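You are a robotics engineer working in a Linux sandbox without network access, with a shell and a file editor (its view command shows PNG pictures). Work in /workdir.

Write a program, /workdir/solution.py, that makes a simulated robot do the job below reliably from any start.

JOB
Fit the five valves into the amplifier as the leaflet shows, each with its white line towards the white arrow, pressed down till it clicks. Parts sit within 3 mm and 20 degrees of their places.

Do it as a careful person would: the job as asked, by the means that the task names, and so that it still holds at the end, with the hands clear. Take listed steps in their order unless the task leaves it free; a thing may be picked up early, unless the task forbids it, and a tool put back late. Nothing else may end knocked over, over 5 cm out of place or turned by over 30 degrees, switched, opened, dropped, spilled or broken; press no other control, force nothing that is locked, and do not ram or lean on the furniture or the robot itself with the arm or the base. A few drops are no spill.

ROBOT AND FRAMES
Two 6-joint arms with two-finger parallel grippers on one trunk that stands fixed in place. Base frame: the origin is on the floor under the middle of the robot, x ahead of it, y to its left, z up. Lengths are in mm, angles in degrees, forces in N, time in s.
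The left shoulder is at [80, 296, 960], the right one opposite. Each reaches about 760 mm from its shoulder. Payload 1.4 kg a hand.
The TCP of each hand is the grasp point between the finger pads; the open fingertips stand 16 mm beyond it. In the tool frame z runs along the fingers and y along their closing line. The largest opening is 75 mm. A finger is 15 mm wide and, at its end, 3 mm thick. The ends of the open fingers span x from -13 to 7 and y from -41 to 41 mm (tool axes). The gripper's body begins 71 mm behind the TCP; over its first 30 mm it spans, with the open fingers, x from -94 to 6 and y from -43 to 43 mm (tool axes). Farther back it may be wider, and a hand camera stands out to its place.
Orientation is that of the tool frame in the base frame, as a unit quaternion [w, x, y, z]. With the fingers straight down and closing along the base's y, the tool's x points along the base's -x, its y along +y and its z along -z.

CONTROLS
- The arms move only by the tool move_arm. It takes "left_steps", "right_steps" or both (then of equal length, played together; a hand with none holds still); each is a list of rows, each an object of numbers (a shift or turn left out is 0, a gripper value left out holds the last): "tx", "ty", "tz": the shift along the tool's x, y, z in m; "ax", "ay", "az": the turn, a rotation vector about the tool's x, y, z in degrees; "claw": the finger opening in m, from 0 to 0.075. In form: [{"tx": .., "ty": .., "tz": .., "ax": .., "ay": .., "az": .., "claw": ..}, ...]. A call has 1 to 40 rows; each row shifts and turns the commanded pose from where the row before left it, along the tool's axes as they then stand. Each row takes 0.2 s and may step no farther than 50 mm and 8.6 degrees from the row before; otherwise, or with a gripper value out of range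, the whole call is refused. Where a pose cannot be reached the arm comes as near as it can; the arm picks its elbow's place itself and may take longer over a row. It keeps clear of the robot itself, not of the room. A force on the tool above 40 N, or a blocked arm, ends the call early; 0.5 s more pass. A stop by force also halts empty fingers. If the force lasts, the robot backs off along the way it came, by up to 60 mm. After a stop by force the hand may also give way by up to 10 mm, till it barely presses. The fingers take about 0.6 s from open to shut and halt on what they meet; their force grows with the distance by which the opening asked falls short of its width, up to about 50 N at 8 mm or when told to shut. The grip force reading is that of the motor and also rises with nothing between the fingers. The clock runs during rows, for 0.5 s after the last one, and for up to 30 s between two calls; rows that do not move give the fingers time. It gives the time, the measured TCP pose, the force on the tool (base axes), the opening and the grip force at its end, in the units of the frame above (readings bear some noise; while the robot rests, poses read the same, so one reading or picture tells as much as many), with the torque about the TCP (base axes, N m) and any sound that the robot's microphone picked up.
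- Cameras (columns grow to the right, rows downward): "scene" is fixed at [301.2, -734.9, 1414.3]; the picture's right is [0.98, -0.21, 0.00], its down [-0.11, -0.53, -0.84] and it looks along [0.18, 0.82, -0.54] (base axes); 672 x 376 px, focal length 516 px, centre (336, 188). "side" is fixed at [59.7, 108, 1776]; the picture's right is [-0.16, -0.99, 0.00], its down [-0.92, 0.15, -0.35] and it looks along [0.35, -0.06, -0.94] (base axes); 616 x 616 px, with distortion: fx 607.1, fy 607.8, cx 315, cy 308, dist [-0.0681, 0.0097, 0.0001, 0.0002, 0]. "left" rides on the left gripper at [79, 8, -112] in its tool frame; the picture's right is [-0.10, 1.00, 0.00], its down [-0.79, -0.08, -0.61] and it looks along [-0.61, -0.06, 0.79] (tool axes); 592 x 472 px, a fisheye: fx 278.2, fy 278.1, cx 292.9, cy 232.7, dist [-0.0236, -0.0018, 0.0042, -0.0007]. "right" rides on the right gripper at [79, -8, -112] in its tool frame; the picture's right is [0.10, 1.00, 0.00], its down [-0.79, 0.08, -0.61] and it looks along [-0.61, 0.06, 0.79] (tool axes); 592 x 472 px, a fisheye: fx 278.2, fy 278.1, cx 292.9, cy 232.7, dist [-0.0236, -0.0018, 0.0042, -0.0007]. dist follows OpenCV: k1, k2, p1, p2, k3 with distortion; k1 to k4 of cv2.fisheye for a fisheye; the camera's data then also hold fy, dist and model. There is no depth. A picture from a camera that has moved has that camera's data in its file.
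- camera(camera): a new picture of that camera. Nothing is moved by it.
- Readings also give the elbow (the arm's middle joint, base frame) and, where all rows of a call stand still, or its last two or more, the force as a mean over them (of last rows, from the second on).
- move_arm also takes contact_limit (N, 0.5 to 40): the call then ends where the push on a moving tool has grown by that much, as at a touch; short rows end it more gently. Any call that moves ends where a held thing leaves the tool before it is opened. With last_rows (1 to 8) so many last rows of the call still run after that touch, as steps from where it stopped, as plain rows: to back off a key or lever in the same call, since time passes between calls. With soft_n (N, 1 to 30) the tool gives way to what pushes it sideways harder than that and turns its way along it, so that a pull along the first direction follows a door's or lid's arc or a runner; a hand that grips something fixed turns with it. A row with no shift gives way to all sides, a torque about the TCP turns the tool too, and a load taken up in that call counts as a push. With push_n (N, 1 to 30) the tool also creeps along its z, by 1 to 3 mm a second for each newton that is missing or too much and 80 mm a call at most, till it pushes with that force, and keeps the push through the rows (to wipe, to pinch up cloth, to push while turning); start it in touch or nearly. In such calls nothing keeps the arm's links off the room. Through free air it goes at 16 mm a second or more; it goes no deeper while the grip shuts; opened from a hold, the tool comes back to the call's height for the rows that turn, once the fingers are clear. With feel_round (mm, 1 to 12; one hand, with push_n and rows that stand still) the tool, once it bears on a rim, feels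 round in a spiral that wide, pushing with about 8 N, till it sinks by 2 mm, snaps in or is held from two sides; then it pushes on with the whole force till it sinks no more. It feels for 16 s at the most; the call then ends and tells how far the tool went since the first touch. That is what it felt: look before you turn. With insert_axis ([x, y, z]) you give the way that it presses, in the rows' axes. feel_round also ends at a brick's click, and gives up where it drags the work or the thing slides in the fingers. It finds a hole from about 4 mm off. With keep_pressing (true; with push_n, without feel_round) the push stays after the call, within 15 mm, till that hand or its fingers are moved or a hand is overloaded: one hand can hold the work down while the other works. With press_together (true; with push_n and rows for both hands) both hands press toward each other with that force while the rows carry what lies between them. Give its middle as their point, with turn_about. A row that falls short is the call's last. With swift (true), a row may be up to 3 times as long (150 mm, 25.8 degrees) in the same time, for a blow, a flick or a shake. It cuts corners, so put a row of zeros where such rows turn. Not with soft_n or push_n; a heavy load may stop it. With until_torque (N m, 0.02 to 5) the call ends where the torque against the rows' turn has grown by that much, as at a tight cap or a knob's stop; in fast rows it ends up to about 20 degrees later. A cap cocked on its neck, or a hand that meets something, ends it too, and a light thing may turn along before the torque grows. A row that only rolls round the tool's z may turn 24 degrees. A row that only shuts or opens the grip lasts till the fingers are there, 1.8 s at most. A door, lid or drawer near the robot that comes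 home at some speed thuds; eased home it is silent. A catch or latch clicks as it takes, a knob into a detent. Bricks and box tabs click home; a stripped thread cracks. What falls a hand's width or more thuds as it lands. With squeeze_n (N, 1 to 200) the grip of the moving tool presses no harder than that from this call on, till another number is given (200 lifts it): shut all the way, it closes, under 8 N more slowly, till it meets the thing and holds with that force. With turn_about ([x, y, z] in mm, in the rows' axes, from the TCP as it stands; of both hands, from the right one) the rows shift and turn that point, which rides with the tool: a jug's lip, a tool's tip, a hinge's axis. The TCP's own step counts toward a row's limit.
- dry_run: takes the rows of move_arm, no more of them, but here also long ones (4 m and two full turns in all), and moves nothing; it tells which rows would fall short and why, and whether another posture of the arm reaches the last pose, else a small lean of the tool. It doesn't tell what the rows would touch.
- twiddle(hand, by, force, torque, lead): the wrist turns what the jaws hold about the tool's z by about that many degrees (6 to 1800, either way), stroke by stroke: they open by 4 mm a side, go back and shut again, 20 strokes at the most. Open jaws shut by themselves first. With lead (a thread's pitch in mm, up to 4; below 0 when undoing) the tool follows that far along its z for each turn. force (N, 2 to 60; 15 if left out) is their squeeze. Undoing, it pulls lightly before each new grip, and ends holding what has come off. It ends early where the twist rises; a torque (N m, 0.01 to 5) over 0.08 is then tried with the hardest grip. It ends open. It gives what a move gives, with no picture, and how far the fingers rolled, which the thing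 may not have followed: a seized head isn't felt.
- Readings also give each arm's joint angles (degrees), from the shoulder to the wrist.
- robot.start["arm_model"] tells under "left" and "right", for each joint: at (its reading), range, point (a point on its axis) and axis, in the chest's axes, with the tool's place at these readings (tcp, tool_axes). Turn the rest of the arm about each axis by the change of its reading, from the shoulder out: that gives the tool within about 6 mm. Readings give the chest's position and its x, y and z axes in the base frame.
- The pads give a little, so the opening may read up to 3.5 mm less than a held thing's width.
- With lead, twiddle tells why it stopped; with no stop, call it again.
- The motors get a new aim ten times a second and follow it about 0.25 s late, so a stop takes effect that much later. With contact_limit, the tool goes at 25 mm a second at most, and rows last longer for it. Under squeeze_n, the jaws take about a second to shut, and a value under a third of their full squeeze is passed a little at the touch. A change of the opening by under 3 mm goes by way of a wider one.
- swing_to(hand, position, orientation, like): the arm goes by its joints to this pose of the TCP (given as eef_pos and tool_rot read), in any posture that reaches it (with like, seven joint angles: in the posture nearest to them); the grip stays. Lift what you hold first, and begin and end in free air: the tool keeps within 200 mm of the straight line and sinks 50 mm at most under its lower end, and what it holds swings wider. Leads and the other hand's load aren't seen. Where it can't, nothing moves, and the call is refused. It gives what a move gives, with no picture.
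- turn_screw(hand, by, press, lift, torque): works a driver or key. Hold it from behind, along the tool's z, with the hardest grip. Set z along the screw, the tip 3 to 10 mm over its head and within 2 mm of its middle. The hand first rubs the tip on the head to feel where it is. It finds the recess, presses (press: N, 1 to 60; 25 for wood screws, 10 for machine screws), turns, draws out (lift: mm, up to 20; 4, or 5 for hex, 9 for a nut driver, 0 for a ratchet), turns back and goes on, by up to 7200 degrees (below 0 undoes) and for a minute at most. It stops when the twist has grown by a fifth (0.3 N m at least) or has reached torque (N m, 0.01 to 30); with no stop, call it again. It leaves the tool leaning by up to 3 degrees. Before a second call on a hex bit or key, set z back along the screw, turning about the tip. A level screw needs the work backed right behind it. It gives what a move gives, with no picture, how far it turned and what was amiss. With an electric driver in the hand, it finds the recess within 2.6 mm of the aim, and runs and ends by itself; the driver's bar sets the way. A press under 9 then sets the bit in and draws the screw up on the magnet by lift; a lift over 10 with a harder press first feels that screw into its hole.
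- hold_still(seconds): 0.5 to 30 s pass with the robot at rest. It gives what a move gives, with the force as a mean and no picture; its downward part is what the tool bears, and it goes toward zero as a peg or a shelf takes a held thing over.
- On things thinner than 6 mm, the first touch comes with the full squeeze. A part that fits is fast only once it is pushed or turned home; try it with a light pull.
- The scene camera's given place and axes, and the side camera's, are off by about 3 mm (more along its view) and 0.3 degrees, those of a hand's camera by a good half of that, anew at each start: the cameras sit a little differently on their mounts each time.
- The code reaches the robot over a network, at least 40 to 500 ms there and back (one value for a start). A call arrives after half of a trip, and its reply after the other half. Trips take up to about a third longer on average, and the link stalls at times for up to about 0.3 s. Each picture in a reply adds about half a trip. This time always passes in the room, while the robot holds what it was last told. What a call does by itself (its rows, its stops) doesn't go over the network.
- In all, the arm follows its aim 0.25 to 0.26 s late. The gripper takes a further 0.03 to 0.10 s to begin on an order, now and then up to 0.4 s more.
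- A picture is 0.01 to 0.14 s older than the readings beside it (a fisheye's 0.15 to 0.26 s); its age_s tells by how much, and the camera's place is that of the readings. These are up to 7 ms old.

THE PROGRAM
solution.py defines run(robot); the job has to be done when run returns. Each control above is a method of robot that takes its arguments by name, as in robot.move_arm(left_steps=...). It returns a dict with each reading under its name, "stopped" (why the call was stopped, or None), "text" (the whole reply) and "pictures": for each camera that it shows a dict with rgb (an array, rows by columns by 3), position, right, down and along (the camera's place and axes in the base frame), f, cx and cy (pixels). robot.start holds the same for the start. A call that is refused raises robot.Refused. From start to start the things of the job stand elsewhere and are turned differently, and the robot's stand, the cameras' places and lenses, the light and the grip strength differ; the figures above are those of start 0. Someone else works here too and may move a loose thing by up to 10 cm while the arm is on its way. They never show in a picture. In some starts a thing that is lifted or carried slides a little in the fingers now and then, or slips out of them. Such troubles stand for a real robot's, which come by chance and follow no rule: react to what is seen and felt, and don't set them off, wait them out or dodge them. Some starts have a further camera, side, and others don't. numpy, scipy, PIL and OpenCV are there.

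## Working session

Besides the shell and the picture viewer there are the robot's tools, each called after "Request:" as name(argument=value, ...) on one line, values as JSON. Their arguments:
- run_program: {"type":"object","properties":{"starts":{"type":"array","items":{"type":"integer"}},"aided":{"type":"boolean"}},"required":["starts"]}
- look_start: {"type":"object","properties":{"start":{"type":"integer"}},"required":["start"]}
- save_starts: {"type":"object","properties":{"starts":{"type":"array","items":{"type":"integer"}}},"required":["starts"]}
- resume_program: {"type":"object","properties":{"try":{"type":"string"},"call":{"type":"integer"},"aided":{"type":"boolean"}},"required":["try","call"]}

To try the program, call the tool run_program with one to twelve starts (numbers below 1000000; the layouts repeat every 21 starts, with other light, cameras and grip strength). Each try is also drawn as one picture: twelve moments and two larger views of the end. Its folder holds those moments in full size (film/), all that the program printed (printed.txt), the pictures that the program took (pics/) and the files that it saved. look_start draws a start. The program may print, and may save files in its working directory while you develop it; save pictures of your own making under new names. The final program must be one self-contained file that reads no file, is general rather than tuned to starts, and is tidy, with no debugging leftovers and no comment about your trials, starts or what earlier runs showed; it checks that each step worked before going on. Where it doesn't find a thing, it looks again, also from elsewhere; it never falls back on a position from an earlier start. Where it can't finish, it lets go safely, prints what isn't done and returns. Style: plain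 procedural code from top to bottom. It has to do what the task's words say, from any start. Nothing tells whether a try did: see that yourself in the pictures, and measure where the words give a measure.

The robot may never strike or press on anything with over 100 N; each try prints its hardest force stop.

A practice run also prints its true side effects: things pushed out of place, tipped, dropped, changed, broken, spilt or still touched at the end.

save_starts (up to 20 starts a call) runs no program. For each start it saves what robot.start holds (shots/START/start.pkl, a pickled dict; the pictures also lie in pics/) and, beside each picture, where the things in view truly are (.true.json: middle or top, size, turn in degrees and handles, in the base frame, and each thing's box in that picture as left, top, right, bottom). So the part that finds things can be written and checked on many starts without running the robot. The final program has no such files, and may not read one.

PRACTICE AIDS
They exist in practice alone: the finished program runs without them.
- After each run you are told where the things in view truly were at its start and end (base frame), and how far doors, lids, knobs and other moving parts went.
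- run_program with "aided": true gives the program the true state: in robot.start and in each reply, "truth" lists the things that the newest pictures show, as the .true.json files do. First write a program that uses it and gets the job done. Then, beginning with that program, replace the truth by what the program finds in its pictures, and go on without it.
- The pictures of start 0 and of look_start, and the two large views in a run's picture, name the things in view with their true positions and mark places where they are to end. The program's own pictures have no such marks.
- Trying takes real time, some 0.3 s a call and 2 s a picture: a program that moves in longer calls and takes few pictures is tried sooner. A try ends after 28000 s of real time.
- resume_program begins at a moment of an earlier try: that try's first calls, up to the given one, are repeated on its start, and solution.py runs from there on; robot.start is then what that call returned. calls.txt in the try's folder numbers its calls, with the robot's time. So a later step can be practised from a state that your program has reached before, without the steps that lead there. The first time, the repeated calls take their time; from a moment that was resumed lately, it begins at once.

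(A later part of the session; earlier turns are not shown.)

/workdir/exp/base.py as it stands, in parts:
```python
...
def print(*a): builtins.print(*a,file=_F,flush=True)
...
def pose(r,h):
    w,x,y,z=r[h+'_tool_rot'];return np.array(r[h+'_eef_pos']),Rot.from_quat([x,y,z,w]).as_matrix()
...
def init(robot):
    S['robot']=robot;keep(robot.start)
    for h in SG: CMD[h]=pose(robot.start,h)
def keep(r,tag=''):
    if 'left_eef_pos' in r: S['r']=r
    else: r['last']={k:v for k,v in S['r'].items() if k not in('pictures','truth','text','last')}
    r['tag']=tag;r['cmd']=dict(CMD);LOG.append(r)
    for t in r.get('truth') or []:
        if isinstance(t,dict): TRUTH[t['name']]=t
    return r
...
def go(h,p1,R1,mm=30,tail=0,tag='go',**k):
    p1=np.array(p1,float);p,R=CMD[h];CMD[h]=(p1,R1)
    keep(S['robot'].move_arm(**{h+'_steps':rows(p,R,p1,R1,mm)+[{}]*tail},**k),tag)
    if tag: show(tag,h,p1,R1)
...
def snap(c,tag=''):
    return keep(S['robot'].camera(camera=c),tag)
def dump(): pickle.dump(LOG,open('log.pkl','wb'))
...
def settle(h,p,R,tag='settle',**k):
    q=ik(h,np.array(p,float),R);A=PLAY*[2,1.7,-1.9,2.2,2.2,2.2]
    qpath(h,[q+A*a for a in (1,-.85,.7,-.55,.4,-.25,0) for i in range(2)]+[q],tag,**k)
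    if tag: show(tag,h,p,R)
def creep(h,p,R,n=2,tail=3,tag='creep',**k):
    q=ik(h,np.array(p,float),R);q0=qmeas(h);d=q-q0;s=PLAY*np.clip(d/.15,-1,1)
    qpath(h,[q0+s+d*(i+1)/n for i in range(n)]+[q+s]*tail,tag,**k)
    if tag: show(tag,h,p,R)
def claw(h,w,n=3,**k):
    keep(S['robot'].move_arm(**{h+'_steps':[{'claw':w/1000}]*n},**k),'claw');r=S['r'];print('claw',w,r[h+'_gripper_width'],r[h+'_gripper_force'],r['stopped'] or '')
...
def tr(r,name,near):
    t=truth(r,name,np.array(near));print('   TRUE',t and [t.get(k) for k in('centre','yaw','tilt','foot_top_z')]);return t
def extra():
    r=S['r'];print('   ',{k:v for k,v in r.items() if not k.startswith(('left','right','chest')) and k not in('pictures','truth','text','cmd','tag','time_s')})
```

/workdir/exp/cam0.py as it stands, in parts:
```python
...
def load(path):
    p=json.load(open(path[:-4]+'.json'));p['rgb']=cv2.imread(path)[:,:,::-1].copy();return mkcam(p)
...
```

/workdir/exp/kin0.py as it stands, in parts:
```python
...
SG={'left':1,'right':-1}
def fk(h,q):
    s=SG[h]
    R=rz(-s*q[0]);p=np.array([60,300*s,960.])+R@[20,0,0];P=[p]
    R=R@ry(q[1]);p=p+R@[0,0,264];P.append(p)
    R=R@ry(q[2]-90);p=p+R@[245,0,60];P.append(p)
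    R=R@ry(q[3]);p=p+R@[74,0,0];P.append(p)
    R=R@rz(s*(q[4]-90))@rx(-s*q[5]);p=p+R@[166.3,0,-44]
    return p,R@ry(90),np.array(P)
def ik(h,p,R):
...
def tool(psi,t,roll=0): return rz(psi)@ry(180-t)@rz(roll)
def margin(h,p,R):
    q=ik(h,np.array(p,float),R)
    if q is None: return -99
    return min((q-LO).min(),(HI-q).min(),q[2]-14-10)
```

```bash
cd /workdir && cat exp/e4.py && cat vis.py edges.py t4.py mont.py
```

```text
def run(robot):
    init(robot);h='left'
    go('right',(400,-250,1000),tool(20,30),tail=1)
    for name,xy,zg,H,rad,psi,spot in [('small',(383,136),824,56,10.5,-20,(400,-90)),('power',(387,312),825,87,16,0,(390,-25)),('rect',(533,300),842,108,21.5,0,(330,50))]:
        R=tool(psi,40);p=np.array([*xy,zg+8],float)
        go(h,(p[0]-40,p[1],980),R);claw(h,75)
        go(h,p-R[:,2]*60+(0,0,20),R,tail=1)
        settle(h,p-R[:,2]*25,R);creep(h,p,R,n=4);snap(h,'open')
        claw(h,0,5,squeeze_n=25);t=tr(snap(h,'gripped'),name,p);extra();print('tcp',pose(S['r'],h)[0])
        go(h,CMD[h][0]+(0,0,30),R,mm=10,tail=2);tr(snap(h,'lifted'),name,p)
        go(h,CMD[h][0]+(0,0,100),R)
        R2=tool(-25,40);go(h,(570,20,960),R2,tail=3);snap(h,'leaflet')
        R2=tool(0,70);go(h,(500,150,1030),R2,tail=3);snap(h,'wall')
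        R2=tool(-10,40);go(h,(480,60,960),R2,tail=3)
        go('right',(450,-10,890),tool(70,50),tail=3);snap('right','sideview')
        go('right',(400,-250,1000),tool(20,30))
        R2=tool(-50,40);z=zg-(21 if rad<11 else 0)+8;p2=np.array([*spot,z])
        go(h,p2+(0,0,130),R2);go(h,p2+(0,0,25),R2,tail=2);settle(h,p2+(0,0,15),R2);t=tr(snap(h,'over spot'),name,p2)
        creep(h,p2+(0,0,15-(t['foot_top_z'][0]-760)-2),R2,n=5);tr(snap(h,'down'),name,p2)
        claw(h,75,5);extra();tr(snap(h,'released'),name,p2)
        go(h,CMD[h][0]-R2[:,2]*60+(0,0,20),R2,mm=15,tail=2);tr(snap(h,'back'),name,p2)
        go(h,CMD[h][0]+(0,0,120),R2)
    dump()
import numpy as np,cv2,json,pickle
from scipy.spatial.transform import Rotation as Rot
from scipy.optimize import least_squares
from scipy.ndimage import map_coordinates
from mont import mont
from kin import *
np.set_printoptions(precision=2,suppress=True,linewidth=170)
def mkcam(p):
    R=np.array([p['right'],p['down'],p['along']],float).T
    u,_,v=np.linalg.svd(R)
    return dict(p=np.array(p['position'],float),R=u@v,f=np.array([p['f'],p.get('fy',p['f'])]),c=np.array([p['cx'],p['cy']]),k=np.array(p.get('dist',[0]*5),float),fish=p.get('model')=='fisheye',rgb=p.get('rgb'))
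def load(path):
    p=json.load(open(path[:-4]+'.json'));p['rgb']=cv2.imread(path)[:,:,::-1].copy();return mkcam(p)
def project(c,P):
    d=(np.asarray(P,float)-c['p'])@c['R'];k=c['k']
    if c['fish']:
        r=np.maximum(np.hypot(d[...,0],d[...,1]),1e-9);t=np.arctan2(r,d[...,2]);t2=t*t
        s=t*(1+t2*(k[0]+t2*(k[1]+t2*(k[2]+t2*k[3]))))/r
        return d[...,:2]*s[...,None]*c['f']+c['c']
    x=d[...,:2]/np.maximum(d[...,2:],1e-3);r2=np.minimum((x**2).sum(-1,keepdims=True),2)
    return x*(1+r2*(k[0]+r2*k[1]))*c['f']+c['c']
def rays(c,uv):
    x=(np.asarray(uv,float)-c['c'])/c['f'];k=c['k'];rd=np.maximum(np.linalg.norm(x,axis=-1,keepdims=True),1e-9);t=rd
    for i in range(6):
        t2=t*t
        t=rd/(1+t2*(k[0]+t2*(k[1]+t2*(k[2]+t2*k[3])))) if c['fish'] else rd/(1+t2*(k[0]+t2*k[1]))
    if not c['fish']: t=np.arctan(t)
    return np.concatenate([x/rd*np.sin(t),np.cos(t)],-1)@c['R'].T
def onplane(c,uv,z):
    d=rays(c,uv);return c['p']+d*((z-c['p'][2])/d[...,2:])
def ortho(c,x0,x1,y0,y1,z,res,img=None):
    X,Y=np.meshgrid(np.arange(x1,x0,-res),np.arange(y1,y0,-res),indexing='ij')
    uv=project(c,np.dstack([X,Y,np.full_like(X,z,dtype=float)])).astype(np.float32)
    return cv2.remap(c['rgb'] if img is None else img,uv[...,0],uv[...,1],cv2.INTER_CUBIC)
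def moved(c,x,about=None):
    Q=Rot.from_rotvec(np.radians(x[3:6])).as_matrix();a=c['p'] if about is None else about
    return dict(c,p=Q@(c['p']-a)+a+x[:3],R=Q@c['R'])
from vis import *
def circle(c,r,n,inward):
    a=np.arange(n)*2*np.pi/n;u=np.c_[np.cos(a),np.sin(a),0*a]
    return np.hstack([c+r*u,np.c_[-u[:,1],u[:,0],0*a],-u if inward else u])
def line(a,b,n,across):
    a,b=np.array(a,float),np.array(b,float);s=(np.arange(n)[:,None]+.5)/n
    return np.hstack([a+s*(b-a),np.tile((b-a)/np.linalg.norm(b-a),(n,1)),np.tile(across,(n,1))])
def find_edges(c,img,M,reach):
    uv=project(c,M[:,:3]);t=project(c,M[:,:3]+.1*M[:,3:6])-uv;t/=np.linalg.norm(t,axis=1,keepdims=True)+1e-9
    n=np.c_[-t[:,1],t[:,0]];n*=np.where(((project(c,M[:,:3]+.1*M[:,6:9])-uv)*n).sum(1)<0,-1,1)[:,None]
    s=np.arange(-reach-1,reach+1.01,.5)
    q=uv[:,None]+s[None,:,None]*n[:,None]
    pr=sum(map_coordinates(img,[q[...,1]+k*t[:,1:],q[...,0]+k*t[:,:1]],order=1,mode='nearest') for k in(-.7,0,.7))/3
    g=pr[:,2:]-pr[:,:-2];s=s[1:-1]
    i=np.clip((g*np.exp(-.5*(s/(reach+.5))**2)).argmax(1),1,len(s)-2);r=np.arange(len(g))
    a,b,d=g[r,i-1],g[r,i],g[r,i+1]
    off=s[i]+.5*np.clip(.5*(a-d)/np.minimum(a-2*b+d,-1e-6),-1,1)
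    ok=(b>=a)&(b>=d)&(uv[:,0]>3)&(uv[:,0]<img.shape[1]-4)&(uv[:,1]>3)&(uv[:,1]<img.shape[0]-4)
    return uv+off[:,None]*n,n,b*ok
def gray(c): return cv2.GaussianBlur(c['rgb'].astype(np.float32).mean(2),(0,0),.6)
from edges import *
import sys
def amp_model(g):
    M=[]
    for i in range(5):
        b=i>1;c=np.array([g[0],g[1+i],g[6+b]])
        M+=[circle(c,g[8+2*b],28,True),circle(c,g[9+2*b],20,False)]
        tip,l,r=[g[12],g[1+i],g[15]],[g[13],g[1+i]+g[14],g[15]],[g[13],g[1+i]-g[14],g[15]]
        M+=[line(tip,l,7,[0,-1,0])[2:-1],line(tip,r,7,[0,1,0])[2:-1],line(l,r,5,[1,0,0])[1:-1]]
    return np.vstack(M)
G=np.array([-20,100,58,8,-44,-97,807.2,811.4,11.5,7.07,16.1,10.6,-38.4,-54.3,5.26,800])
def shift_search(c,M,n=36):
    g=np.log(gray(c)+15);g=cv2.GaussianBlur(g,(0,0),.8)
    gx,gy=cv2.Sobel(g,cv2.CV_32F,1,0)/8,cv2.Sobel(g,cv2.CV_32F,0,1)/8;m=np.hypot(gx,gy)+.04;F=np.dstack([gx/m,gy/m])
    F=cv2.GaussianBlur(F,(0,0),1.)
    best=(-9,)
    for a in np.arange(-6,6.1,.5):
      for b in np.arange(-6,6.1,.5):
        for roll in(-2,0,2):
            c2=moved(c,np.r_[0,0,0,c['R']@[a,b,roll]])
            uv=project(c2,M[:,:3])
            if a==-6 and b==-6:
                t=project(c2,M[:,:3]+.1*M[:,3:6])-uv;t/=np.linalg.norm(t,axis=1,keepdims=True)+1e-9
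                nn=np.c_[-t[:,1],t[:,0]];nn*=np.where(((project(c2,M[:,:3]+.1*M[:,6:9])-uv)*nn).sum(1)<0,-1,1)[:,None]
            u=np.clip(uv.round().astype(int),0,[591,471]);s=(F[u[:,1],u[:,0]]*nn).sum()/len(M)
            if s>best[0]: best=(s,c2)
    return best[1]
def fit(c0,M,c=None):
    c=c or c0;g=gray(c)
    for reach in [5,4,3,2,1.5,1.5]:
        q,n,w=find_edges(c,g,M,reach)
        s=least_squares(lambda x:np.r_[((project(moved(c,x,M[:,:3].mean(0)),M[:,:3])-q)*n).sum(1)*(w>6),x*.1],np.zeros(6),loss='cauchy',f_scale=.2+.2*reach)
        c=moved(c,s.x,M[:,:3].mean(0))
    return c,((np.abs(s.fun[:-6])<.5)&(w>6)).mean()
if __name__=='__main__':
  np.set_printoptions(formatter={'float':lambda v:'%6.2f'%v})
  for d,A in [('005_start3',(650,-100)),('005_start6',(600,-50)),('005_start7',(550,-150))]:
    L=pickle.load(open(f'runs/{d}/log.pkl','rb'));M=amp_model(G);M[:,:2]+=A;print(d)
    for r in L[1:]:
        if 'right' not in r['pictures']: continue
        c=mkcam(r['pictures']['right']);c2,ok=fit(c,M,shift_search(c,M))
        Q=c2['R']@c['R'].T;p=np.array(r['last']['right_eef_pos'])
        print('%.2f'%ok,'rot',np.degrees(Rot.from_matrix(Q).as_rotvec()),'tcp',Q@(p-c['p'])+c2['p']-p,np.delete(r['last']['right_joint angles'],2))
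import sys,cv2,numpy as np
def mont(ims,cols,out,scale=1,labels=None):
    ims=[cv2.resize(i,None,fx=scale,fy=scale,interpolation=cv2.INTER_CUBIC if scale>1 else cv2.INTER_AREA) for i in ims]
    h=max(i.shape[0] for i in ims);w=max(i.shape[1] for i in ims)
    rows=(len(ims)+cols-1)//cols
    M=np.zeros((rows*h,cols*w,3),np.uint8)
    for k,i in enumerate(ims):
        if i.ndim==2: i=np.dstack([i]*3)
        M[k//cols*h:k//cols*h+i.shape[0],k%cols*w:k%cols*w+i.shape[1]]=i
        if labels: cv2.putText(M,str(labels[k]),(k%cols*w+3,k//cols*h+14),0,0.45,(0,255,255),1)
    cv2.imwrite(out,M)
if __name__=='__main__':
    cols=int(sys.argv[1]);scale=float(sys.argv[2]);fs=sys.argv[3:]
    mont([cv2.imread(f) for f in fs],cols,'/workdir/m.png',scale,[f.split('/')[-1] for f in fs])
```

View /workdir/start0/pics/000_scene.png

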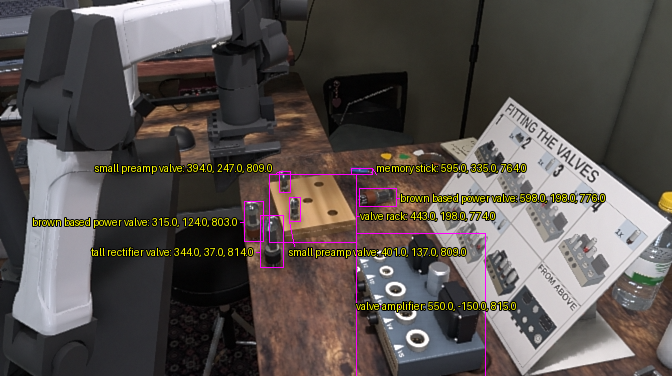

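```bash
cd /workdir && cat exp/e5.py; ls runs/009_start4 runs/009_start4/pics | head -80; cat shots/4/pics/*scene.true.json | head -c 3000; cat summ2.py
```

```text
def run(robot):
    init(robot);h='left'
    go('right',(350,-150,1000),tool(30,30),tail=1)
    go(h,(340,130,1000),tool(0,0),tail=1)
    go('right',(330,-60,1040),tool(90,50),tail=3);snap('right','side75');snap(h,'own75')
    claw(h,0,5);snap('right','side0');snap(h,'own0');claw(h,32,5);snap(h,'own32')
    go(h,(340,130,1000),tool(-90,0),tail=3);snap('right','front32')
    claw(h,75,5);snap('right','front75')
    go('right',(400,-250,1000),tool(20,30));go(h,(340,130,1000),tool(0,20))
    for name,xy,zg,psis in [('small',(383,136),824,(-20,-70)),('power',(387,312),825,(0,50)),('rect',(533,300),842,(0,50)),('power',(548,225),825,(-30,))]:
      for psi in psis:
        R=tool(psi,40);p=np.array([*xy,zg+10],float)
        go(h,(*(p-R[:,2]*70)[:2],980),R)
        go(h,p-R[:,2]*60+(0,0,20),R,tail=3);snap(h,name)
        go(h,p,R,mm=15,tail=3);snap(h,name)
        go(h,p+(0,0,120),R)
    dump()
runs/009_start4:
calls.txt
film
film.png
log.pkl
log.txt
pics
printed.txt
solution.py

runs/009_start4/pics:
000_left.json
000_left.png
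000_right.json
000_right.png
000_scene.json
000_scene.png
000_side.json
000_side.png
009_left.json
009_left.png
012_left.json
012_left.png
014_left.json
014_left.png
018_left.json
018_left.png
020_left.json
020_left.png
024_right.json
024_right.png
031_left.json
031_left.png
033_left.json
033_left.png
035_left.json
035_left.png
038_left.json
038_left.png
047_left.json
047_left.png
050_left.json
050_left.png
052_left.json
052_left.png
056_left.json
056_left.png
058_left.json
058_left.png
062_right.json
062_right.png
069_left.json
069_left.png
071_left.json
071_left.png
073_left.json
073_left.png
076_left.json
076_left.png
085_left.json
085_left.png
087_left.json
087_left.png
089_left.json
089_left.png
093_left.json
093_left.png
095_left.json
095_left.png
099_right.json
099_right.png
105_left.json
105_left.png
108_left.json
108_left.png
110_left.json
110_left.png
112_left.json
112_left.png
{"time_s": 0.0, "things": [{"name": "small preamp valve", "centre": [383.0, 136.0, 809.0], "size": [21.0, 21.0, 56.0], "yaw": -70.0, "tilt": 0, "foot_top_z": [781.0, 837.0], "box": [346, 157, 355, 177]}, {"name": "small preamp valve", "centre": [392.0, 246.0, 809.0], "size": [21.0, 21.0, 56.0], "yaw": -125.0, "tilt": 0, "foot_top_z": [781.0, 837.0], "box": [380, 145, 389, 164]}, {"name": "brown based power valve", "centre": [387.0, 312.0, 803.0], "size": [32.0, 32.0, 87.0], "yaw": -130.0, "tilt": 0, "foot_top_z": [760.0, 847.0], "box": [394, 133, 407, 161]}, {"name": "brown based power valve", "centre": [548.0, 225.0, 803.0], "size": [32.0, 32.0, 87.0], "yaw": -38.0, "tilt": 0, "foot_top_z": [760.0, 847.0], "box": [415, 171, 433, 204]}, {"name": "tall rectifier valve", "centre": [533.0, 300.0, 814.0], "size": [43.0, 43.0, 108.0], "yaw": -111.0, "tilt": 0, "foot_top_z": [760.0, 868.0], "box":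 [432, 150, 450, 190]}, {"name": "valve rack", "centre": [432.0, 190.0, 774.0], "size": [190.0, 150.0, 28.0], "yaw": -95.0, "tilt": 0, "foot_top_z": [760.0, 788.0], "box": [332, 152, 421, 214]}, {"name": "memory stick", "centre": [595.0, 335.0, 764.0], "size": [17.0, 8.0, 53.0], "yaw": 70.0, "tilt": 90, "foot_top_z": [760.0, 767.0], "box": [457, 185, 474, 200]}, {"name": "valve amplifier", "centre": [550.0, -150.0, 815.0], "size": [250.0, 149.0, 110.0], "yaw": -90.0, "tilt": 0, "foot_top_z": [760.0, 870.0], "box": [220, 217, 368, 337]}, {"name": "computer mouse", "centre": [147.0, 593.0, 783.0], "size": [86.0, 124.0, 46.0], "yaw": 8.0, "tilt": 0, "foot_top_z": [760.0, 806.0], "box": [389, 91, 422, 111]}, {"name": "mouse button", "centre": [135.0, 616.0, 794.0], "handles": [[132.0, 624.0, 793.0]], "moves": "slides", "axis": [0.0, 0.0, -1.0], "now": -0.0, "shut_open": [0.0, 1.0]}, {"name": "scroll wheel", "centre": [147.0, 629.0, 786.0], "moves": "turns", "axis": [0.99, 0.14, 0.0], "pivot": [147.0, 629.0, 786.0], "now": 0.0, "shut_open": [0.0, 360.0]}]}import json,glob,pickle,numpy as np
for s in range(40):
    d=pickle.load(open(f'shots/{s}/start.pkl','rb'))
    T={}
    for f in glob.glob(f'shots/{s}/pics/*.true.json'):
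        for t in json.load(open(f))['things']:
            T[(t['name'],tuple(t['centre']))]=t
    o=f"{s} {'S' if 'side' in d['pictures'] else '-'} "
    for k,t in sorted(T.items()):
        if 'valve' in k[0] and 'small' not in k[0]:
            o+=f" {k[0].split()[1][:4]}({t['centre'][0]:.0f},{t['centre'][1]:.0f},y{t['yaw']:.0f}"+(f",T{t['tilt']}" if t['tilt'] else '')+")"
    print(o)
```

```bash
cd /workdir && cat > summ3.py <<'E'
import json,glob,pickle,numpy as np
for s in range(21):
    T={}
    for ss in (s,s+21):
      for f in glob.glob(f'shots/{ss}/pics/*.true.json'):
        for t in json.load(open(f))['things']:
            T[(t['name'],tuple(t['centre']))]=t
    o=f"{s} "
    for k,t in sorted(T.items()):
        if 'valve' in k[0]:
            o+=f" {k[0].split()[1][:4]}({t['centre'][0]:.0f},{t['centre'][1]:.0f},y{t['yaw']:.0f}"+(f",T{t['tilt']}" if t['tilt'] else '')+")"
    print(o)
E
python summ3.py; cat runs/009_start4/log.txt | head -50
```

```text
0  base(315,124,y92) base(598,198,y101,T92) prea(394,247,y-116) prea(401,137,y-61) rect(344,37,y103) ampl(550,-150,y-90) rack(443,198,y-86)
1  base(317,138,y95) base(333,313,y63) prea(386,248,y-120) prea(387,138,y-65) rect(565,172,y-140) ampl(550,-100,y-90) rack(431,196,y-90)
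2  base(391,411,y-92) base(600,207,y-129) prea(426,241,y-69) prea(435,351,y-124) rect(497,131,y94) ampl(600,-50,y-90) rack(476,295,y-94)
3  base(422,190,y-114) base(661,334,y-7) prea(529,287,y-113) prea(543,177,y-58) rect(469,311,y-15) rack(581,241,y-83)
4  base(387,312,y-130) base(548,225,y-38) prea(383,136,y-70) prea(392,246,y-125) rect(533,300,y-111) ampl(550,-150,y-90) rack(432,190,y-95)
5  base(359,27,y-116) base(558,258,y-85) prea(392,196,y-116) prea(399,86,y-61) rect(575,225,y110,T84) ampl(550,-150,y-90) rack(441,147,y-86)
6  base(434,82,y178,T92) base(447,374,y-111) prea(398,205,y-69) prea(405,315,y-124) rect(553,310,y-152) ampl(600,-50,y-90) rack(446,260,y-94)
7  base(326,117,y-40) base(388,305,y160) prea(397,117,y-65) prea(397,227,y-120) rect(563,195,y-19) ampl(550,-150,y-90) rack(442,175,y-90)
8  base(318,122,y122) base(540,248,y-97) prea(402,69,y-77) prea(426,177,y-132) rect(322,54,y71) ampl(550,-150,y-90) rack(459,116,y-102)
9  base(316,266,y-172) base(494,83,y-116) prea(383,177,y-65) prea(384,287,y-120) rect(534,299,y-70) ampl(550,-100,y-90) rack(428,234,y-90)
10  base(412,213,y-167) base(517,303,y164) prea(487,109,y-65) prea(488,219,y-120) rect(651,217,y-40) rack(532,167,y-90)
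11  base(515,294,y3) base(644,84,y-15) prea(497,117,y-65) prea(497,227,y-120) rect(424,149,y50) rack(542,175,y-90)
12  base(490,269,y0) base(561,160,y61) prea(353,216,y-118) prea(357,106,y-63) rect(416,53,y50) ampl(550,-150,y-90) rack(400,166,y-88)
13  base(488,300,y32) base(570,243,y94) prea(360,79,y-70) prea(370,189,y-125) rect(551,112,y-49) ampl(550,-150,y-90) rack(410,133,y-95)
14  base(387,348,y-78) base(479,376,y103) prea(363,175,y-73) prea(378,284,y-128) rect(558,268,y-149) ampl(550,-100,y-90)
15  base(434,173,y142) base(550,48,y-66) prea(481,139,y-67) prea(485,249,y-122) rect(414,23,y45)
16  base(334,233,y-3) base(448,70,y-68) prea(426,185,y-75) prea(445,293,y-130) rect(560,109,y-80) ampl(550,-100,y-90) rack(481,234,y-100)
17  base(517,121,y177) base(535,207,y84) prea(388,174,y-77) prea(410,282,y-132) rect(420,41,y164) ampl(550,-150,y-90) rack(444,222,y-102)
18  base(488,318,y48) base(593,64,y34) prea(474,148,y-76) prea(494,256,y-131) rect(481,39,y129) rack(529,196,y-101)
19  base(327,245,y172) base(339,130,y63) prea(442,223,y-106) prea(468,116,y-51) rect(399,286,y-140) ampl(550,-100,y-90) rack(498,183,y-76)
20  base(548,294,y106) base(570,202,y17) prea(397,117,y-65) prea(397,227,y-120) rect(330,140,y125) ampl(550,-150,y-90) rack(442,175,y-90)
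go r t 2.7 err [-2.  -2.1 -2.6] [-0.5  1.3 -1.2] F [4.9, 0.8, 1.7] w 74.9 
go l t 5.0 err [-5.8  0.  -3.1] [ 0.9  2.7 -1. ] F [3.2, -1.1, 2.0] w 75.2 
claw 75 75.2 0.1 
go l t 7.8 err [-1.5  1.1  4.4] [0.3 0.4 0.7] F [-0.6, -0.7, 2.8] w 75.2 
settle l t 11.7 err [-0.7  0.8 -0.5] [0.2 0.3 0.2] F [0.9, -1.1, 0.4] w 75.2 
creep l t 13.8 err [ 0.1  0.6 -1.9] [0.1 0.4 0.4] F [-5.1, 1.4, 2.0] w 75.2 
claw 0 19.9 22.1 
   TRUE [[384.0, 138.0, 810.0], -69.0, 2, [781.0, 838.0]]
    {'stopped': None}
tcp [384.5 135.8 830.4]
go l t 20.6 err [-3.4  1.8 -8. ] [0.2 0.7 0.3] F [-0.8, -0.1, -4.0] w 19.9 
   TRUE [[385.0, 137.0, 831.0], -69.0, 2, [803.0, 860.0]]
go l t 22.4 err [ 5.  -2.5 -4.8] [-0.6 -0.9  0.1] F [0.6, 0.3, -2.7] w 19.9 
go l t 25.3 err [1.5 5.5 7.1] [-0.5 -1.1  1.2] F [-8.5, 5.9, -3.2] w 19.9 
go l t 28.3 err [-0.1 -4.5 -8.2] [ 1.1  1.6 -1.2] F [5.0, -2.9, 0.7] w 19.9 
go l t 31.1 err [0.7 4.3 2.2] [ 0.5 -1.1  0.3] F [-5.2, 4.7, -2.1] w 19.9 
go r t 34.2 err [-3.4 -6.2  1.4] [-0.8  1.  -1.5] F [-4.8, -3.3, 0.7] w 74.9 
go r t 37.0 err [ 6.5  3.9 -7.2] [0.5 0.  1.2] F [0.8, 0.1, -2.5] w 74.9 
go l t 39.1 err [-1.6  9.6  0.1] [0.8 0.6 1.8] F [-5.4, 4.8, -0.6] w 19.9 
go l t 41.0 err [2.7 1.3 8.6] [-0.1 -0.2  1.1] F [0.5, -0.8, 1.3] w 19.9 
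settle l t 44.8 err [-2.7  2.6 -4.3] [0.7 0.3 0.1] F [-1.6, 1.1, -1.2] w 19.9 
   TRUE [[398.0, -79.0, 796.0], -99.0, 2, [768.0, 825.0]]
creep l t 47.4 err [-2.7  3.8 -2.6] [0.5 0.5 0.1] F [-1.3, -0.1, 2.0] w 19.9 
   TRUE [[398.0, -79.0, 789.0], -99.0, 2, [760.0, 817.0]]
claw 75 74.6 0.1 
    {'stopped': None}
   TRUE [[397.0, -80.0, 788.0], -99.0, 0, [760.0, 816.0]]
go l t 52.4 err [ 2.4 -4.2 -2.8] [-0.4 -0.3  0.2] F [3.1, -5.1, -1.1] w 74.6 
   TRUE [[397.0, -80.0, 788.0], -99.0, 0, [760.0, 816.0]]
go l t 54.2 err [ 6.1 -4.9 -6.8] [-0.8 -0.6  0.2] F [0.4, -0.8, -2.7] w 74.6 
go l t 57.5 err [6.3 2.5 3.9] [ 0.4 -0.9  1.4] F [3.3, -0.4, 1.5] w 74.6 
claw 75 74.6 0.1 
go l t 60.3 err [-3.4  0.8  3.5] [0.1 0.4 0.5] F [-0.4, -1.5, 2.9] w 74.6 
settle l t 64.2 err [-1.2  0.6 -0.1] [0.1 0.  0.1] F [-0.5, 0.2, -0.1] w 74.6 
creep l t 66.3 err [-1.4  0.7 -2.3] [0.  0.6 0. ] F [-2.7, 0.4, 0.3] w 74.6 
claw 0 27.5 22.1 
   TRUE [[387.0, 312.0, 804.0], -130.0, 1, [760.0, 848.0]]
    {'stopped': None}
tcp [386.1 312.6 831.1]
go l t 72.7 err [-5.3  2.  -8.2] [ 0.   1.  -0.1] F [-1.1, 1.1, -3.9] w 27.5 
   TRUE [[389.0, 311.0, 827.0], -130.0, 1, [783.0, 871.0]]
go l t 74.5 err [ 2.9  1.1 -3.2] [ 0.  -0.9 -0.5] F [0.3, 0.8, -3.7] w 27.5 
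go l t 78.2 err [-2.9  4.1  6.8] [-0.5 -0.6  0.7] F [-9.9, 5.6, -3.1] w 27.5 
go l t 81.2 err [-1.8 -1.8 -8. ] [ 0.9  2.  -1.3] F [3.7, -1.7, 0.9] w 27.5 
go l t 84.0 err [-1.1  6.9  1.2] [ 0.6 -0.5  0.2] F [-5.8, 4.0, -2.6] w 27.5 
go r t 87.1 err [-3.  -7.1  0.1] [-0.6  0.9 -1.2] F [-4.5, -3.5, 0.8] w 74.9 
go r t 89.9 err [ 4.8  3.3 -6.7] [0.5 0.  1.4] F [0.3, 0.3, -3.3] w 74.9 
go l t 92.0 err [ 2.2  3.8 -9.4] [1.2 1.3 1.8] F [4.4, -4.0, 0.2] w 27.5 
go l t 93.9 err [1.1 3.4 5.1] [0.2 0.1 0.9] F [0.8, -0.3, 1.5] w 27.5 
settle l t 97.7 err [-2.7  2.9 -2.4] [0.7 0.5 0.1] F [-1.7, 1.5, -1.4] w 27.5 
```

```bash
cd /workdir && cat > exp/e6.py <<'E'
def vaxis(t): return t
def run(robot):
    init(robot);h='left'
    go('right',(350,-350,1000),tool(0,30),tail=1)
    A=np.array([550,-100.])
    for name,xy,yaw,zg,sy,ztop,psi2,tilt in [('small',(426,185),-75,832,100,807,-33,35),('power',(448,70),-68,835,8,811,-40,48),('rect',(560,109),-80,852,-97,811,-45,56)]:
        psi=psi2+yaw+90
        R=tool(psi,tilt);p=np.array([*xy,zg],float)
        go(h,(p[0]-40,p[1],980),R);claw(h,60)
        go(h,p-R[:,2]*50+(0,0,30),R,tail=1)
        settle(h,p-R[:,2]*25,R);creep(h,p,R,n=4)
        claw(h,0,5,squeeze_n=40);t=tr(snap(h,'gripped'),name,p);print('tcp',pose(S['r'],h)[0])
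        go(h,CMD[h][0]+(0,0,40),R,mm=10)
        go(h,CMD[h][0]+(0,0,100),R)
        R2=tool(psi2,tilt);goal=np.array([A[0]-18,A[1]+sy,ztop+4]);up=zg-(781 if name=='small' else 760)
        p2=goal+(0,0,up+25);print('margin',margin(h,p2,R2))
        go(h,p2+(0,0,60),R2);go(h,p2,R2,tail=2);settle(h,p2,R2)
        for k in range(4):
            t=tr(snap(h,'over'),name,goal);e=goal+(0,0,8 if k==0 else 0)-[*t['centre'][:2],t['foot_top_z'][0]]
            if k>0 and np.abs(e).max()<1.5: break
            creep(h,pose(S['r'],h)[0]+e,R2,n=3)
        ax=[float(v) for v in R2.T@[0,0,-1]]
        r=keep(robot.move_arm(**{h+'_steps':[{}]*10},push_n=12,feel_round=5,insert_axis=ax),'feel');print(r['text']);extra()
        tr(snap(h,'felt'),name,goal);print('pose',pose(S['r'],h)[0],'cmd',CMD[h][0])
        r=keep(robot.move_arm(**{h+'_steps':[{}]*3}),'still');print('still',pose(r,h)[0],r[h+'_ft_force'])
        r=keep(robot.move_arm(**{h+'_steps':[{}]*15},push_n=25,insert_axis=ax,feel_round=1),'push');print(r['text']);extra()
        tr(snap(h,'pushed'),name,goal)
        claw(h,55,5);print('after open',pose(S['r'],h)[0]);tr(snap(h,'released'),name,goal)
        CMD[h]=pose(S['r'],h)
        go(h,CMD[h][0]-R2[:,2]*40+(0,0,40),R2,mm=15,tail=2);tr(snap(h,'back'),name,goal)
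        go(h,CMD[h][0]+(0,0,80),R2)
        dump()
E
cat exp/kin0.py exp/cam0.py exp/base.py exp/e6.py > solution.py; python -c "
from kin import *
for p,ps,t in [((532,0,880),-33,35),((532,-92,900),-40,48),((532,-197,920),-45,56),((560,109,850),-35,56),((448,70,835),-18,48)]: print(margin('left',p,tool(ps,t)))"
```

```text
43.771970063931064
41.75420021616789
10.26650841400756
67.01791082644948
50.658048815223594
```

Request:
run_program(starts=[16], aided=true)

```text
start 16: the program crashed; ended at 75 s after 44 calls; force stops 0; side effects: none; picture: runs/010_start16/film.png
truly, at the start (base frame, mm): small preamp valve middle [426.0, 185.0, 809.0], turned -75.0 degrees; small preamp valve middle [445.0, 293.0, 809.0], turned -130.0 degrees; brown based power valve middle [334.0, 233.0, 803.0], turned -3.0 degrees; brown based power valve middle [448.0, 70.0, 803.0], turned -68.0 degrees; tall rectifier valve middle [560.0, 109.0, 814.0], turned -80.0 degrees; drive pedal footswitch middle [594.0, -315.0, 806.0], slid to -0.0 (shut 0.0, open 2.0); echo pedal footswitch middle [594.0, -435.0, 806.0], slid to -0.0 (shut 0.0, open 2.0); drive pedal middle [630.0, -315.0, 778.0], turned -90.0 degrees; valve amplifier middle [550.0, -100.0, 815.0], turned -90.0 degrees; drive gain knob middle [666.0, -298.0, 803.0], turned to 135.0 degrees (shut 0.0, open 270.0); drive tone knob middle [666.0, -332.0, 803.0], turned to 135.0 degrees (shut 0.0, open 270.0); echo pedal middle [630.0, -435.0, 778.0], turned -90.0 degrees; valve rack middle [481.0, 234.0, 774.0], turned -100.0 degrees; echo time knob middle [666.0, -418.0, 803.0], turned to 135.0 degrees (shut 0.0, open 270.0); echo mix knob middle [666.0, -452.0, 803.0], turned to 135.0 degrees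 (shut 0.0, open 270.0); patch lead plug middle [699.0, -331.0, 778.0], turned -90.0 degrees
truly, at the end (base frame, mm): small preamp valve middle [537.0, -21.0, 824.0], turned -88.0 degrees; small preamp valve middle [445.0, 293.0, 809.0], turned -130.0 degrees; brown based power valve middle [334.0, 233.0, 803.0], turned -3.0 degrees; brown based power valve middle [457.0, 75.0, 804.0], turned -90.0 degrees; tall rectifier valve middle [560.0, 109.0, 814.0], turned -80.0 degrees; valve amplifier middle [550.0, -100.0, 815.0], turned -90.0 degrees; amplifier leaflet middle [775.0, -40.0, 893.0], turned -90.0 degrees; drive pedal footswitch middle [594.0, -315.0, 806.0], slid to -0.0 (shut 0.0, open 2.0); drive gain knob middle [666.0, -298.0, 803.0], turned to 135.0 degrees (shut 0.0, open 270.0); drive pedal middle [630.0, -315.0, 778.0], turned -90.0 degrees; drive tone knob middle [666.0, -332.0, 803.0], turned to 135.0 degrees (shut 0.0, open 270.0); valve rack middle [481.0, 234.0, 774.0], turned -100.0 degrees; patch lead plug middle [699.0, -331.0, 778.0], turned -90.0 degrees; echo pedal middle [630.0, -435.0, 778.0], turned -90.0 degrees; top pedestal drawer middle [573.0, -220.0, 503.0], slid to 0.0 (shut 0.0, open 455.0); echo time knob middle [666.0, -418.0, 803.0], turned to 135.0 degrees (shut 0.0, open 270.0)
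truly, parts that move: drive pedal footswitch slides from 0 (shut) to 2 (open) mm: -0 at the start, -0 to -0 on the way, -0 at the end; echo pedal footswitch slides from 0 (shut) to 2 (open) mm: -0 at the start, -0 to -0 on the way, -0 at the end; drive gain knob turns from 0 (shut) to 270 (open) degrees: 135 at the start, 135 to 135 on the way, 135 at the end; drive tone knob turns from 0 (shut) to 270 (open) degrees: 135 at the start, 135 to 135 on the way, 135 at the end; echo time knob turns from 0 (shut) to 270 (open) degrees: 135 at the start, 135 to 135 on the way, 135 at the end; echo mix knob turns from 0 (shut) to 270 (open) degrees: 135 at the start, 135 to 135 on the way, 135 at the end; top pedestal drawer slides from 0 (shut) to 455 (open) mm: 0 at the start, 0 to 0 on the way, 0 at the end
Traceback (most recent call last):
  File "solution.py", line 148, in run
    creep(h,pose(S['r'],h)[0]+e,R2,n=3)
    ~~~~~^^^^^^^^^^^^^^^^^^^^^^^^^^^^^^
  File "solution.py", line 116, in creep
    q=ik(h,np.array(p,float),R);q0=qmeas(h);d=q-q0;s=PLAY*np.clip(d/.15,-1,1)
                                              ~^~~
TypeError: unsupported operand type(s) for -: 'NoneType' and 'float'
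```

```bash
cd /workdir && cat runs/010_start16/log.txt | cut -c1-700
```

```text
go r t 1.8 err [-1.  -0.5  1.1] [-0.2  0.6 -0.5] F [2.1, -0.3, 3.9] w 74.8 
go l t 4.0 err [-2.   0.4 -3.7] [-0.1  2.   0.5] F [5.7, -1.3, 2.5] w 75.2 
claw 60 60.0 0.1 
go l t 6.9 err [-0.9 -1.   4.4] [ 0.3 -0.   0.6] F [-0.3, -1.6, 2.4] w 60.0 
settle l t 10.7 err [-1.2  1.  -2.5] [-0.   0.4  0.2] F [1.1, 0.0, -0.5] w 60.0 
creep l t 12.7 err [-1.  -0.5 -2.3] [ 0.1  0.2 -0.1] F [-4.8, 2.8, 0.0] w 60.0 
claw 0 19.7 36.1 
   TRUE [[427.0, 187.0, 809.0], -75.0, 1, [781.0, 838.0]]
tcp [427.3 184.  831. ]
go l t 17.2 err [ -1.5   1.4 -10.3] [ 0.3  0.7 -0. ] F [0.2, 0.2, -3.5] w 19.7 
go l t 18.7 err [ 5.   0.4 -8. ] [-0.1 -0.3 -0.1] F [-0.1, 0.4, -2.0] w 19.6 
margin 42.6807104449548
go l t 20.7 err [2.8 0.5 6.8] [-1.3 -1.5  0.8] F [-7.3, 4.8, -2.8] w 19.6 
go l t 22.1 err [ 0.7  0.7 10.3] [-0.5 -0.4  0.7] F [0.1, 0.2, 2.4] w 19.6 
settle l t 25.8 err [-1.4  2.  -8.7] [0.5 0.9 0.2] F [-0.4, 0.7, -1.0] w 19.6 
   TRUE [[531.0, 6.0, 853.0], -89.0, 2, [824.0, 881.0]]
creep l t 27.8 err [1.1 1.2 0.8] [-0.2  0.1  0.4] F [1.3, 0.8, 2.6] w 19.6 
   TRUE [[534.0, 3.0, 850.0], -89.0, 1, [821.0, 878.0]]
creep l t 29.9 err [ 6.6 -1.   8. ] [-0.8 -1.6  0.4] F [0.8, 0.4, 4.7] w 19.6 
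   TRUE [[540.0, -2.0, 848.0], -89.0, 2, [820.0, 876.0]]
creep l t 31.9 err [ 7.6 -2.7  9.4] [-1.1 -1.7  0.3] F [6.8, -3.7, 6.1] w 19.6 
   TRUE [[540.0, -2.0, 848.0], -89.0, 2, [820.0, 876.0]]
creep l t 34.0 err [ 7.8 -2.3  8.6] [-1.  -1.8  0.2] F [2.1, 0.0, 4.6] w 19.6 
time_s: 37.8
left_eef_pos: [540.0, -8.7, 866.2]
left_tool_rot: [0.324, 0.266, 0.903, -0.093]
left_ft_force: [-0.6, 1.5, 2.7]
left_mean force: [3.4, -1.47, 7.32]
left_wrist_torque: [0.04, 0.09, 0.04]
left_gripper_width: 19.6
left_gripper_force: 36.1
left_joint angles: [32.8, 45.5, 0.0, 73.2, 21.9, 90.3, -0.1]
left_elbow: [234.4, 184.0, 1146.3]
right_eef_pos: [348.0, -350.6, 999.0]
right_tool_rot: [0.253, 0.004, 0.967, -0.001]
right_ft_force: [-0.4, 1.0, 0.0]
right_mean force: [1.56, 0.17, 1.41]
right_wrist_torque: [-0.02, -0.01, -0.01]
right_gripper_width: 74.8
right_gripper_force: 0.0
right_joint angles: [-11.5, -12.6, 0.0, 113.5, 50.3, 84.7, -9.6]
right_elbow: [26.6, -290.5, 1219.5]
left joints allow a turn about the tool's z of: [120.0, -120.0]
the left tool went since the first touch: [2.4, -1.5, -6.7]
chest position: [-0.0, 0.0, 959.9]
chest axes: [[1.0, 0.0, 0.0001], [0.0, 1.0, 0.0], [-0.0001, 0.0, 1.0]]
stopped in row 10 (left hand): it sank and bears again, or is held from two sides; the commanded pose is now the measured one
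    {'stopped': 'stopped in row 10 (left hand): it sank and bears again, or is held from two sides; the commanded pose is now the measured one', 'the left tool went since the first touch': [2.4, -1.5, -6.7], 'stopped in row 10 (left hand)': 'it sank and bears again, or is held from two sides; the commanded pose is now the measured one'}
   TRUE [[543.0, -4.0, 841.0], -89.0, 4, [813.0, 870.0]]
pose [540.   -8.7 866.2] cmd [517.6  -3.2 844.8]
still [540.2  -8.7 866.5] [-0.6, 0.7, 0.0]
time_s: 44.3
left_eef_pos: [554.3, -18.8, 863.5]
left_tool_rot: [0.372, 0.26, 0.884, -0.107]
left_ft_force: [2.8, -1.9, 9.8]
left_mean force: [-0.07, 0.04, 6.0]
left_wrist_torque: [0.08, 0.18, 0.02]
left_gripper_width: 19.6
left_gripper_force: 35.9
left_joint angles: [32.9, 45.6, 0.0, 77.0, 11.8, 90.3, 0.0]
left_elbow: [235.6, 186.3, 1144.8]
right_eef_pos: [348.0, -350.6, 999.0]
right_tool_rot: [0.253, 0.004, 0.967, -0.001]
right_ft_force: [0.1, -0.1, -0.5]
right_mean force: [0.14, 0.28, 0.11]
right_wrist_torque: [-0.01, 0.01, 0.0]
right_gripper_width: 74.8
right_gripper_force: 0.1
right_joint angles: [-11.5, -12.6, 0.0, 113.5, 50.3, 84.7, -9.6]
right_elbow: [26.6, -290.5, 1219.5]
left joints allow a turn about the tool's z of: [120.0, -120.0]
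the left tool went since the first touch: [5.3, -3.4, -0.4]
chest position: [-0.1, 0.1, 959.9]
chest axes: [[1.0, 0.0, 0.0003], [0.0, 1.0, -0.0001], [-0.0003, 0.0001, 1.0]]
    {'stopped': None, 'the left tool went since the first touch': [5.3, -3.4, -0.4]}
   TRUE [[560.0, -15.0, 840.0], -89.0, 10, [810.0, 870.0]]
claw 55 54.8 0.1 
after open [546.6 -28.8 863.5]
   TRUE [[537.0, -21.0, 824.0], -88.0, 87, [811.0, 836.0]]
go l t 48.8 err [ -7.6  12.9 -31.4] [3.1 4.1 0.2] F [-6.0, 5.3, -0.9] w 55.1 
   TRUE [[537.0, -21.0, 824.0], -88.0, 87, [811.0, 836.0]]
go l t 50.2 err [  3.6   5.9 -40.5] [2.  2.5 0.4] F [-3.8, 2.7, -0.1] w 55.1 
go l t 52.4 err [ -7.2  11.7 -44.4] [5.  6.4 0.3] F [4.4, -3.2, 0.3] w 55.1 
claw 60 59.8 0.0 
go l t 55.3 err [-14.9  15.3 -31.8] [4.2 4.8 1.5] F [0.1, -1.2, 2.0] w 59.8 
settle l t 59.1 err [-18.7  21.1 -40.9] [4.3 5.4 1.2] F [0.3, -0.4, 0.3] w 59.8 
creep l t 61.2 err [-17.2  20.4 -40.8] [3.8 4.7 1.2] F [-5.1, 1.3, 3.4] w 59.8 
claw 0 0.1 35.8 
   TRUE [[458.0, 75.0, 803.0], -90.0, 0, [760.0, 847.0]]
tcp [431.7  90.4 793.5]
go l t 66.1 err [-17.5  19.8 -52.1] [4.4 5.3 0.9] F [-0.1, -0.9, -3.0] w 0.1 
go l t 67.5 err [ -3.3  10.1 -51. ] [3.9 4.7 0.7] F [1.5, 0.8, -2.6] w 0.1 
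margin 39.40659054825146
go l t 69.3 err [  2.6  16.2 -50.4] [2.5 3.2 3. ] F [-8.4, 6.6, -2.1] w 0.1 
go l t 70.8 err [ -6.5  20.6 -49.4] [3.6 4.4 2.1] F [0.9, 0.3, 2.2] w 0.1 
settle l t 74.4 err [-10.9  19.8 -67.5] [4.5 5.7 1.3] F [-0.9, 1.2, -0.9] w 0.1 
   TRUE [[457.0, 75.0, 804.0], -90.0, 0, [760.0, 847.0]]
```

View /workdir/runs/010_start16/film.png

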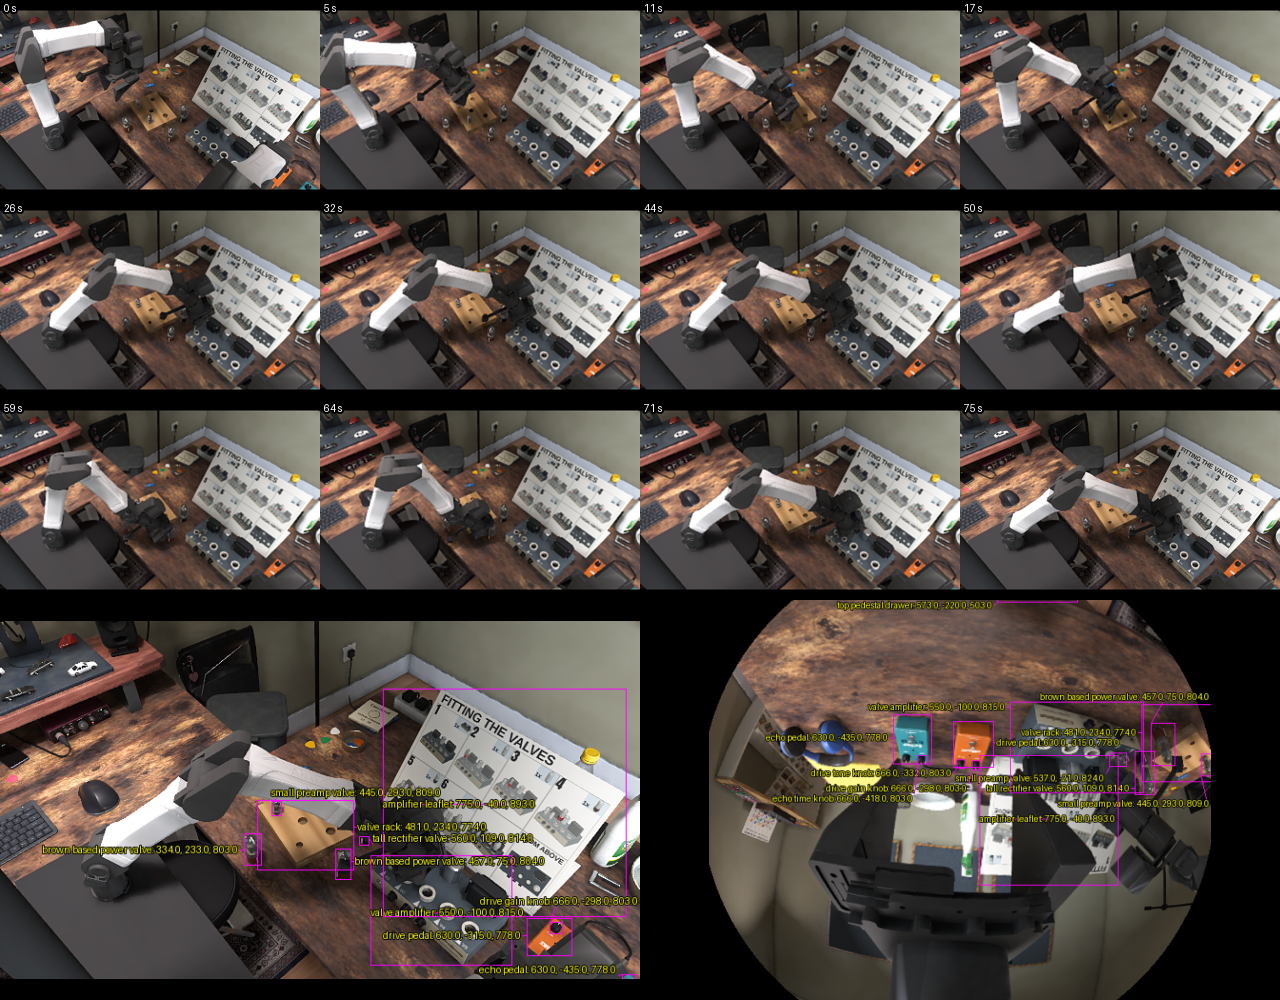

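```bash
cd /workdir && cat > t6.py <<'E'
from vis import *
def pose(r,h):
    w,x,y,z=r[h+'_tool_rot'];return np.array(r[h+'_eef_pos']),Rot.from_quat([x,y,z,w]).as_matrix()
def jac(h,q):
    p,R,_=fk(h,q);J=[]
    for i in range(6):
        d=np.zeros(6);d[i]=.01;p2,R2,_=fk(h,q+d)
        J.append(np.r_[(p2-p)/1000,Rot.from_matrix(R2@R.T).as_rotvec()]/np.radians(.01))
    return np.array(J).T
X=[];Y=[]
for d,n in [('009_start4',999),('010_start16',17),('008_start4',999),('005_start3',999),('005_start6',999)]:
    L=pickle.load(open(f'runs/{d}/log.pkl','rb'))[:n] if d!='010_start16' else []
    for r in L[1:]:
        if 'left_eef_pos' not in r: continue
        for h in SG:
            q=ik(h,*pose(r,h));qc=ik(h,*r['cmd'][h])
            if q is None or qc is None: continue
            F=r.get(h+'_mean force',r[h+'_ft_force'])
            X.append(qc-q);Y.append(jac(h,q).T@np.r_[F,r[h+'_wrist_torque']])
X=np.array(X);Y=np.array(Y)
for i in range(6):
    A=np.c_[np.radians(X[:,i]),np.ones(len(X))];k=np.linalg.lstsq(A,Y[:,i],rcond=None)[0]
    print(i,k,np.std(Y[:,i]),np.std(Y[:,i]-A@k))
E
python t6.py; ls runs/010_start16 runs/010_start16/pics | head -50; cat runs/010_start16/calls.txt | cut -c1-150 | head -30
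```

```text
0 [-29.59   0.04] 0.31317100849169033 0.29679157858172744
1 [-1.06  0.22] 0.5758802393631244 0.5756313176979823
2 [-89.81   0.05] 1.1601670830753572 0.6491512290910525
3 [6.42 0.09] 0.8385911497037196 0.8311334088705264
4 [-3.07 -0.02] 0.14481247392244243 0.14010278832261439
5 [-4.16  0.  ] 0.08731097302216667 0.07477453731011457
runs/010_start16:
calls.txt
film
film.png
log.pkl
log.txt
pics
printed.txt
solution.py

runs/010_start16/pics:
000_left.json
000_left.png
000_right.json
000_right.png
000_scene.json
000_scene.png
000_side.json
000_side.png
010_left.json
010_left.png
018_left.json
018_left.png
020_left.json
020_left.png
022_left.json
022_left.png
025_left.json
025_left.png
029_left.json
029_left.png
033_left.json
033_left.png
035_left.json
035_left.png
037_left.json
037_left.png
048_left.json
048_left.png
055_left.json
055_left.png
1 1.8 s move_arm
2 4.0 s move_arm
3 5.4 s move_arm
4 6.9 s move_arm
5 10.7 s move_arm
6 12.7 s move_arm
7 15.6 s move_arm
8 15.7 s camera
9 17.2 s move_arm
10 18.7 s move_arm
11 20.7 s move_arm
12 22.1 s move_arm
13 25.8 s move_arm
14 25.9 s camera
15 27.8 s move_arm
16 28.0 s camera
17 29.9 s move_arm
18 30.0 s camera
19 31.9 s move_arm
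20 32.1 s camera
21 34.0 s move_arm
22 37.8 s move_arm
23 38.0 s camera
24 39.3 s move_arm
25 44.3 s move_arm
26 44.4 s camera
27 46.4 s move_arm
28 46.5 s camera
29 48.8 s move_arm
30 48.9 s camera
```

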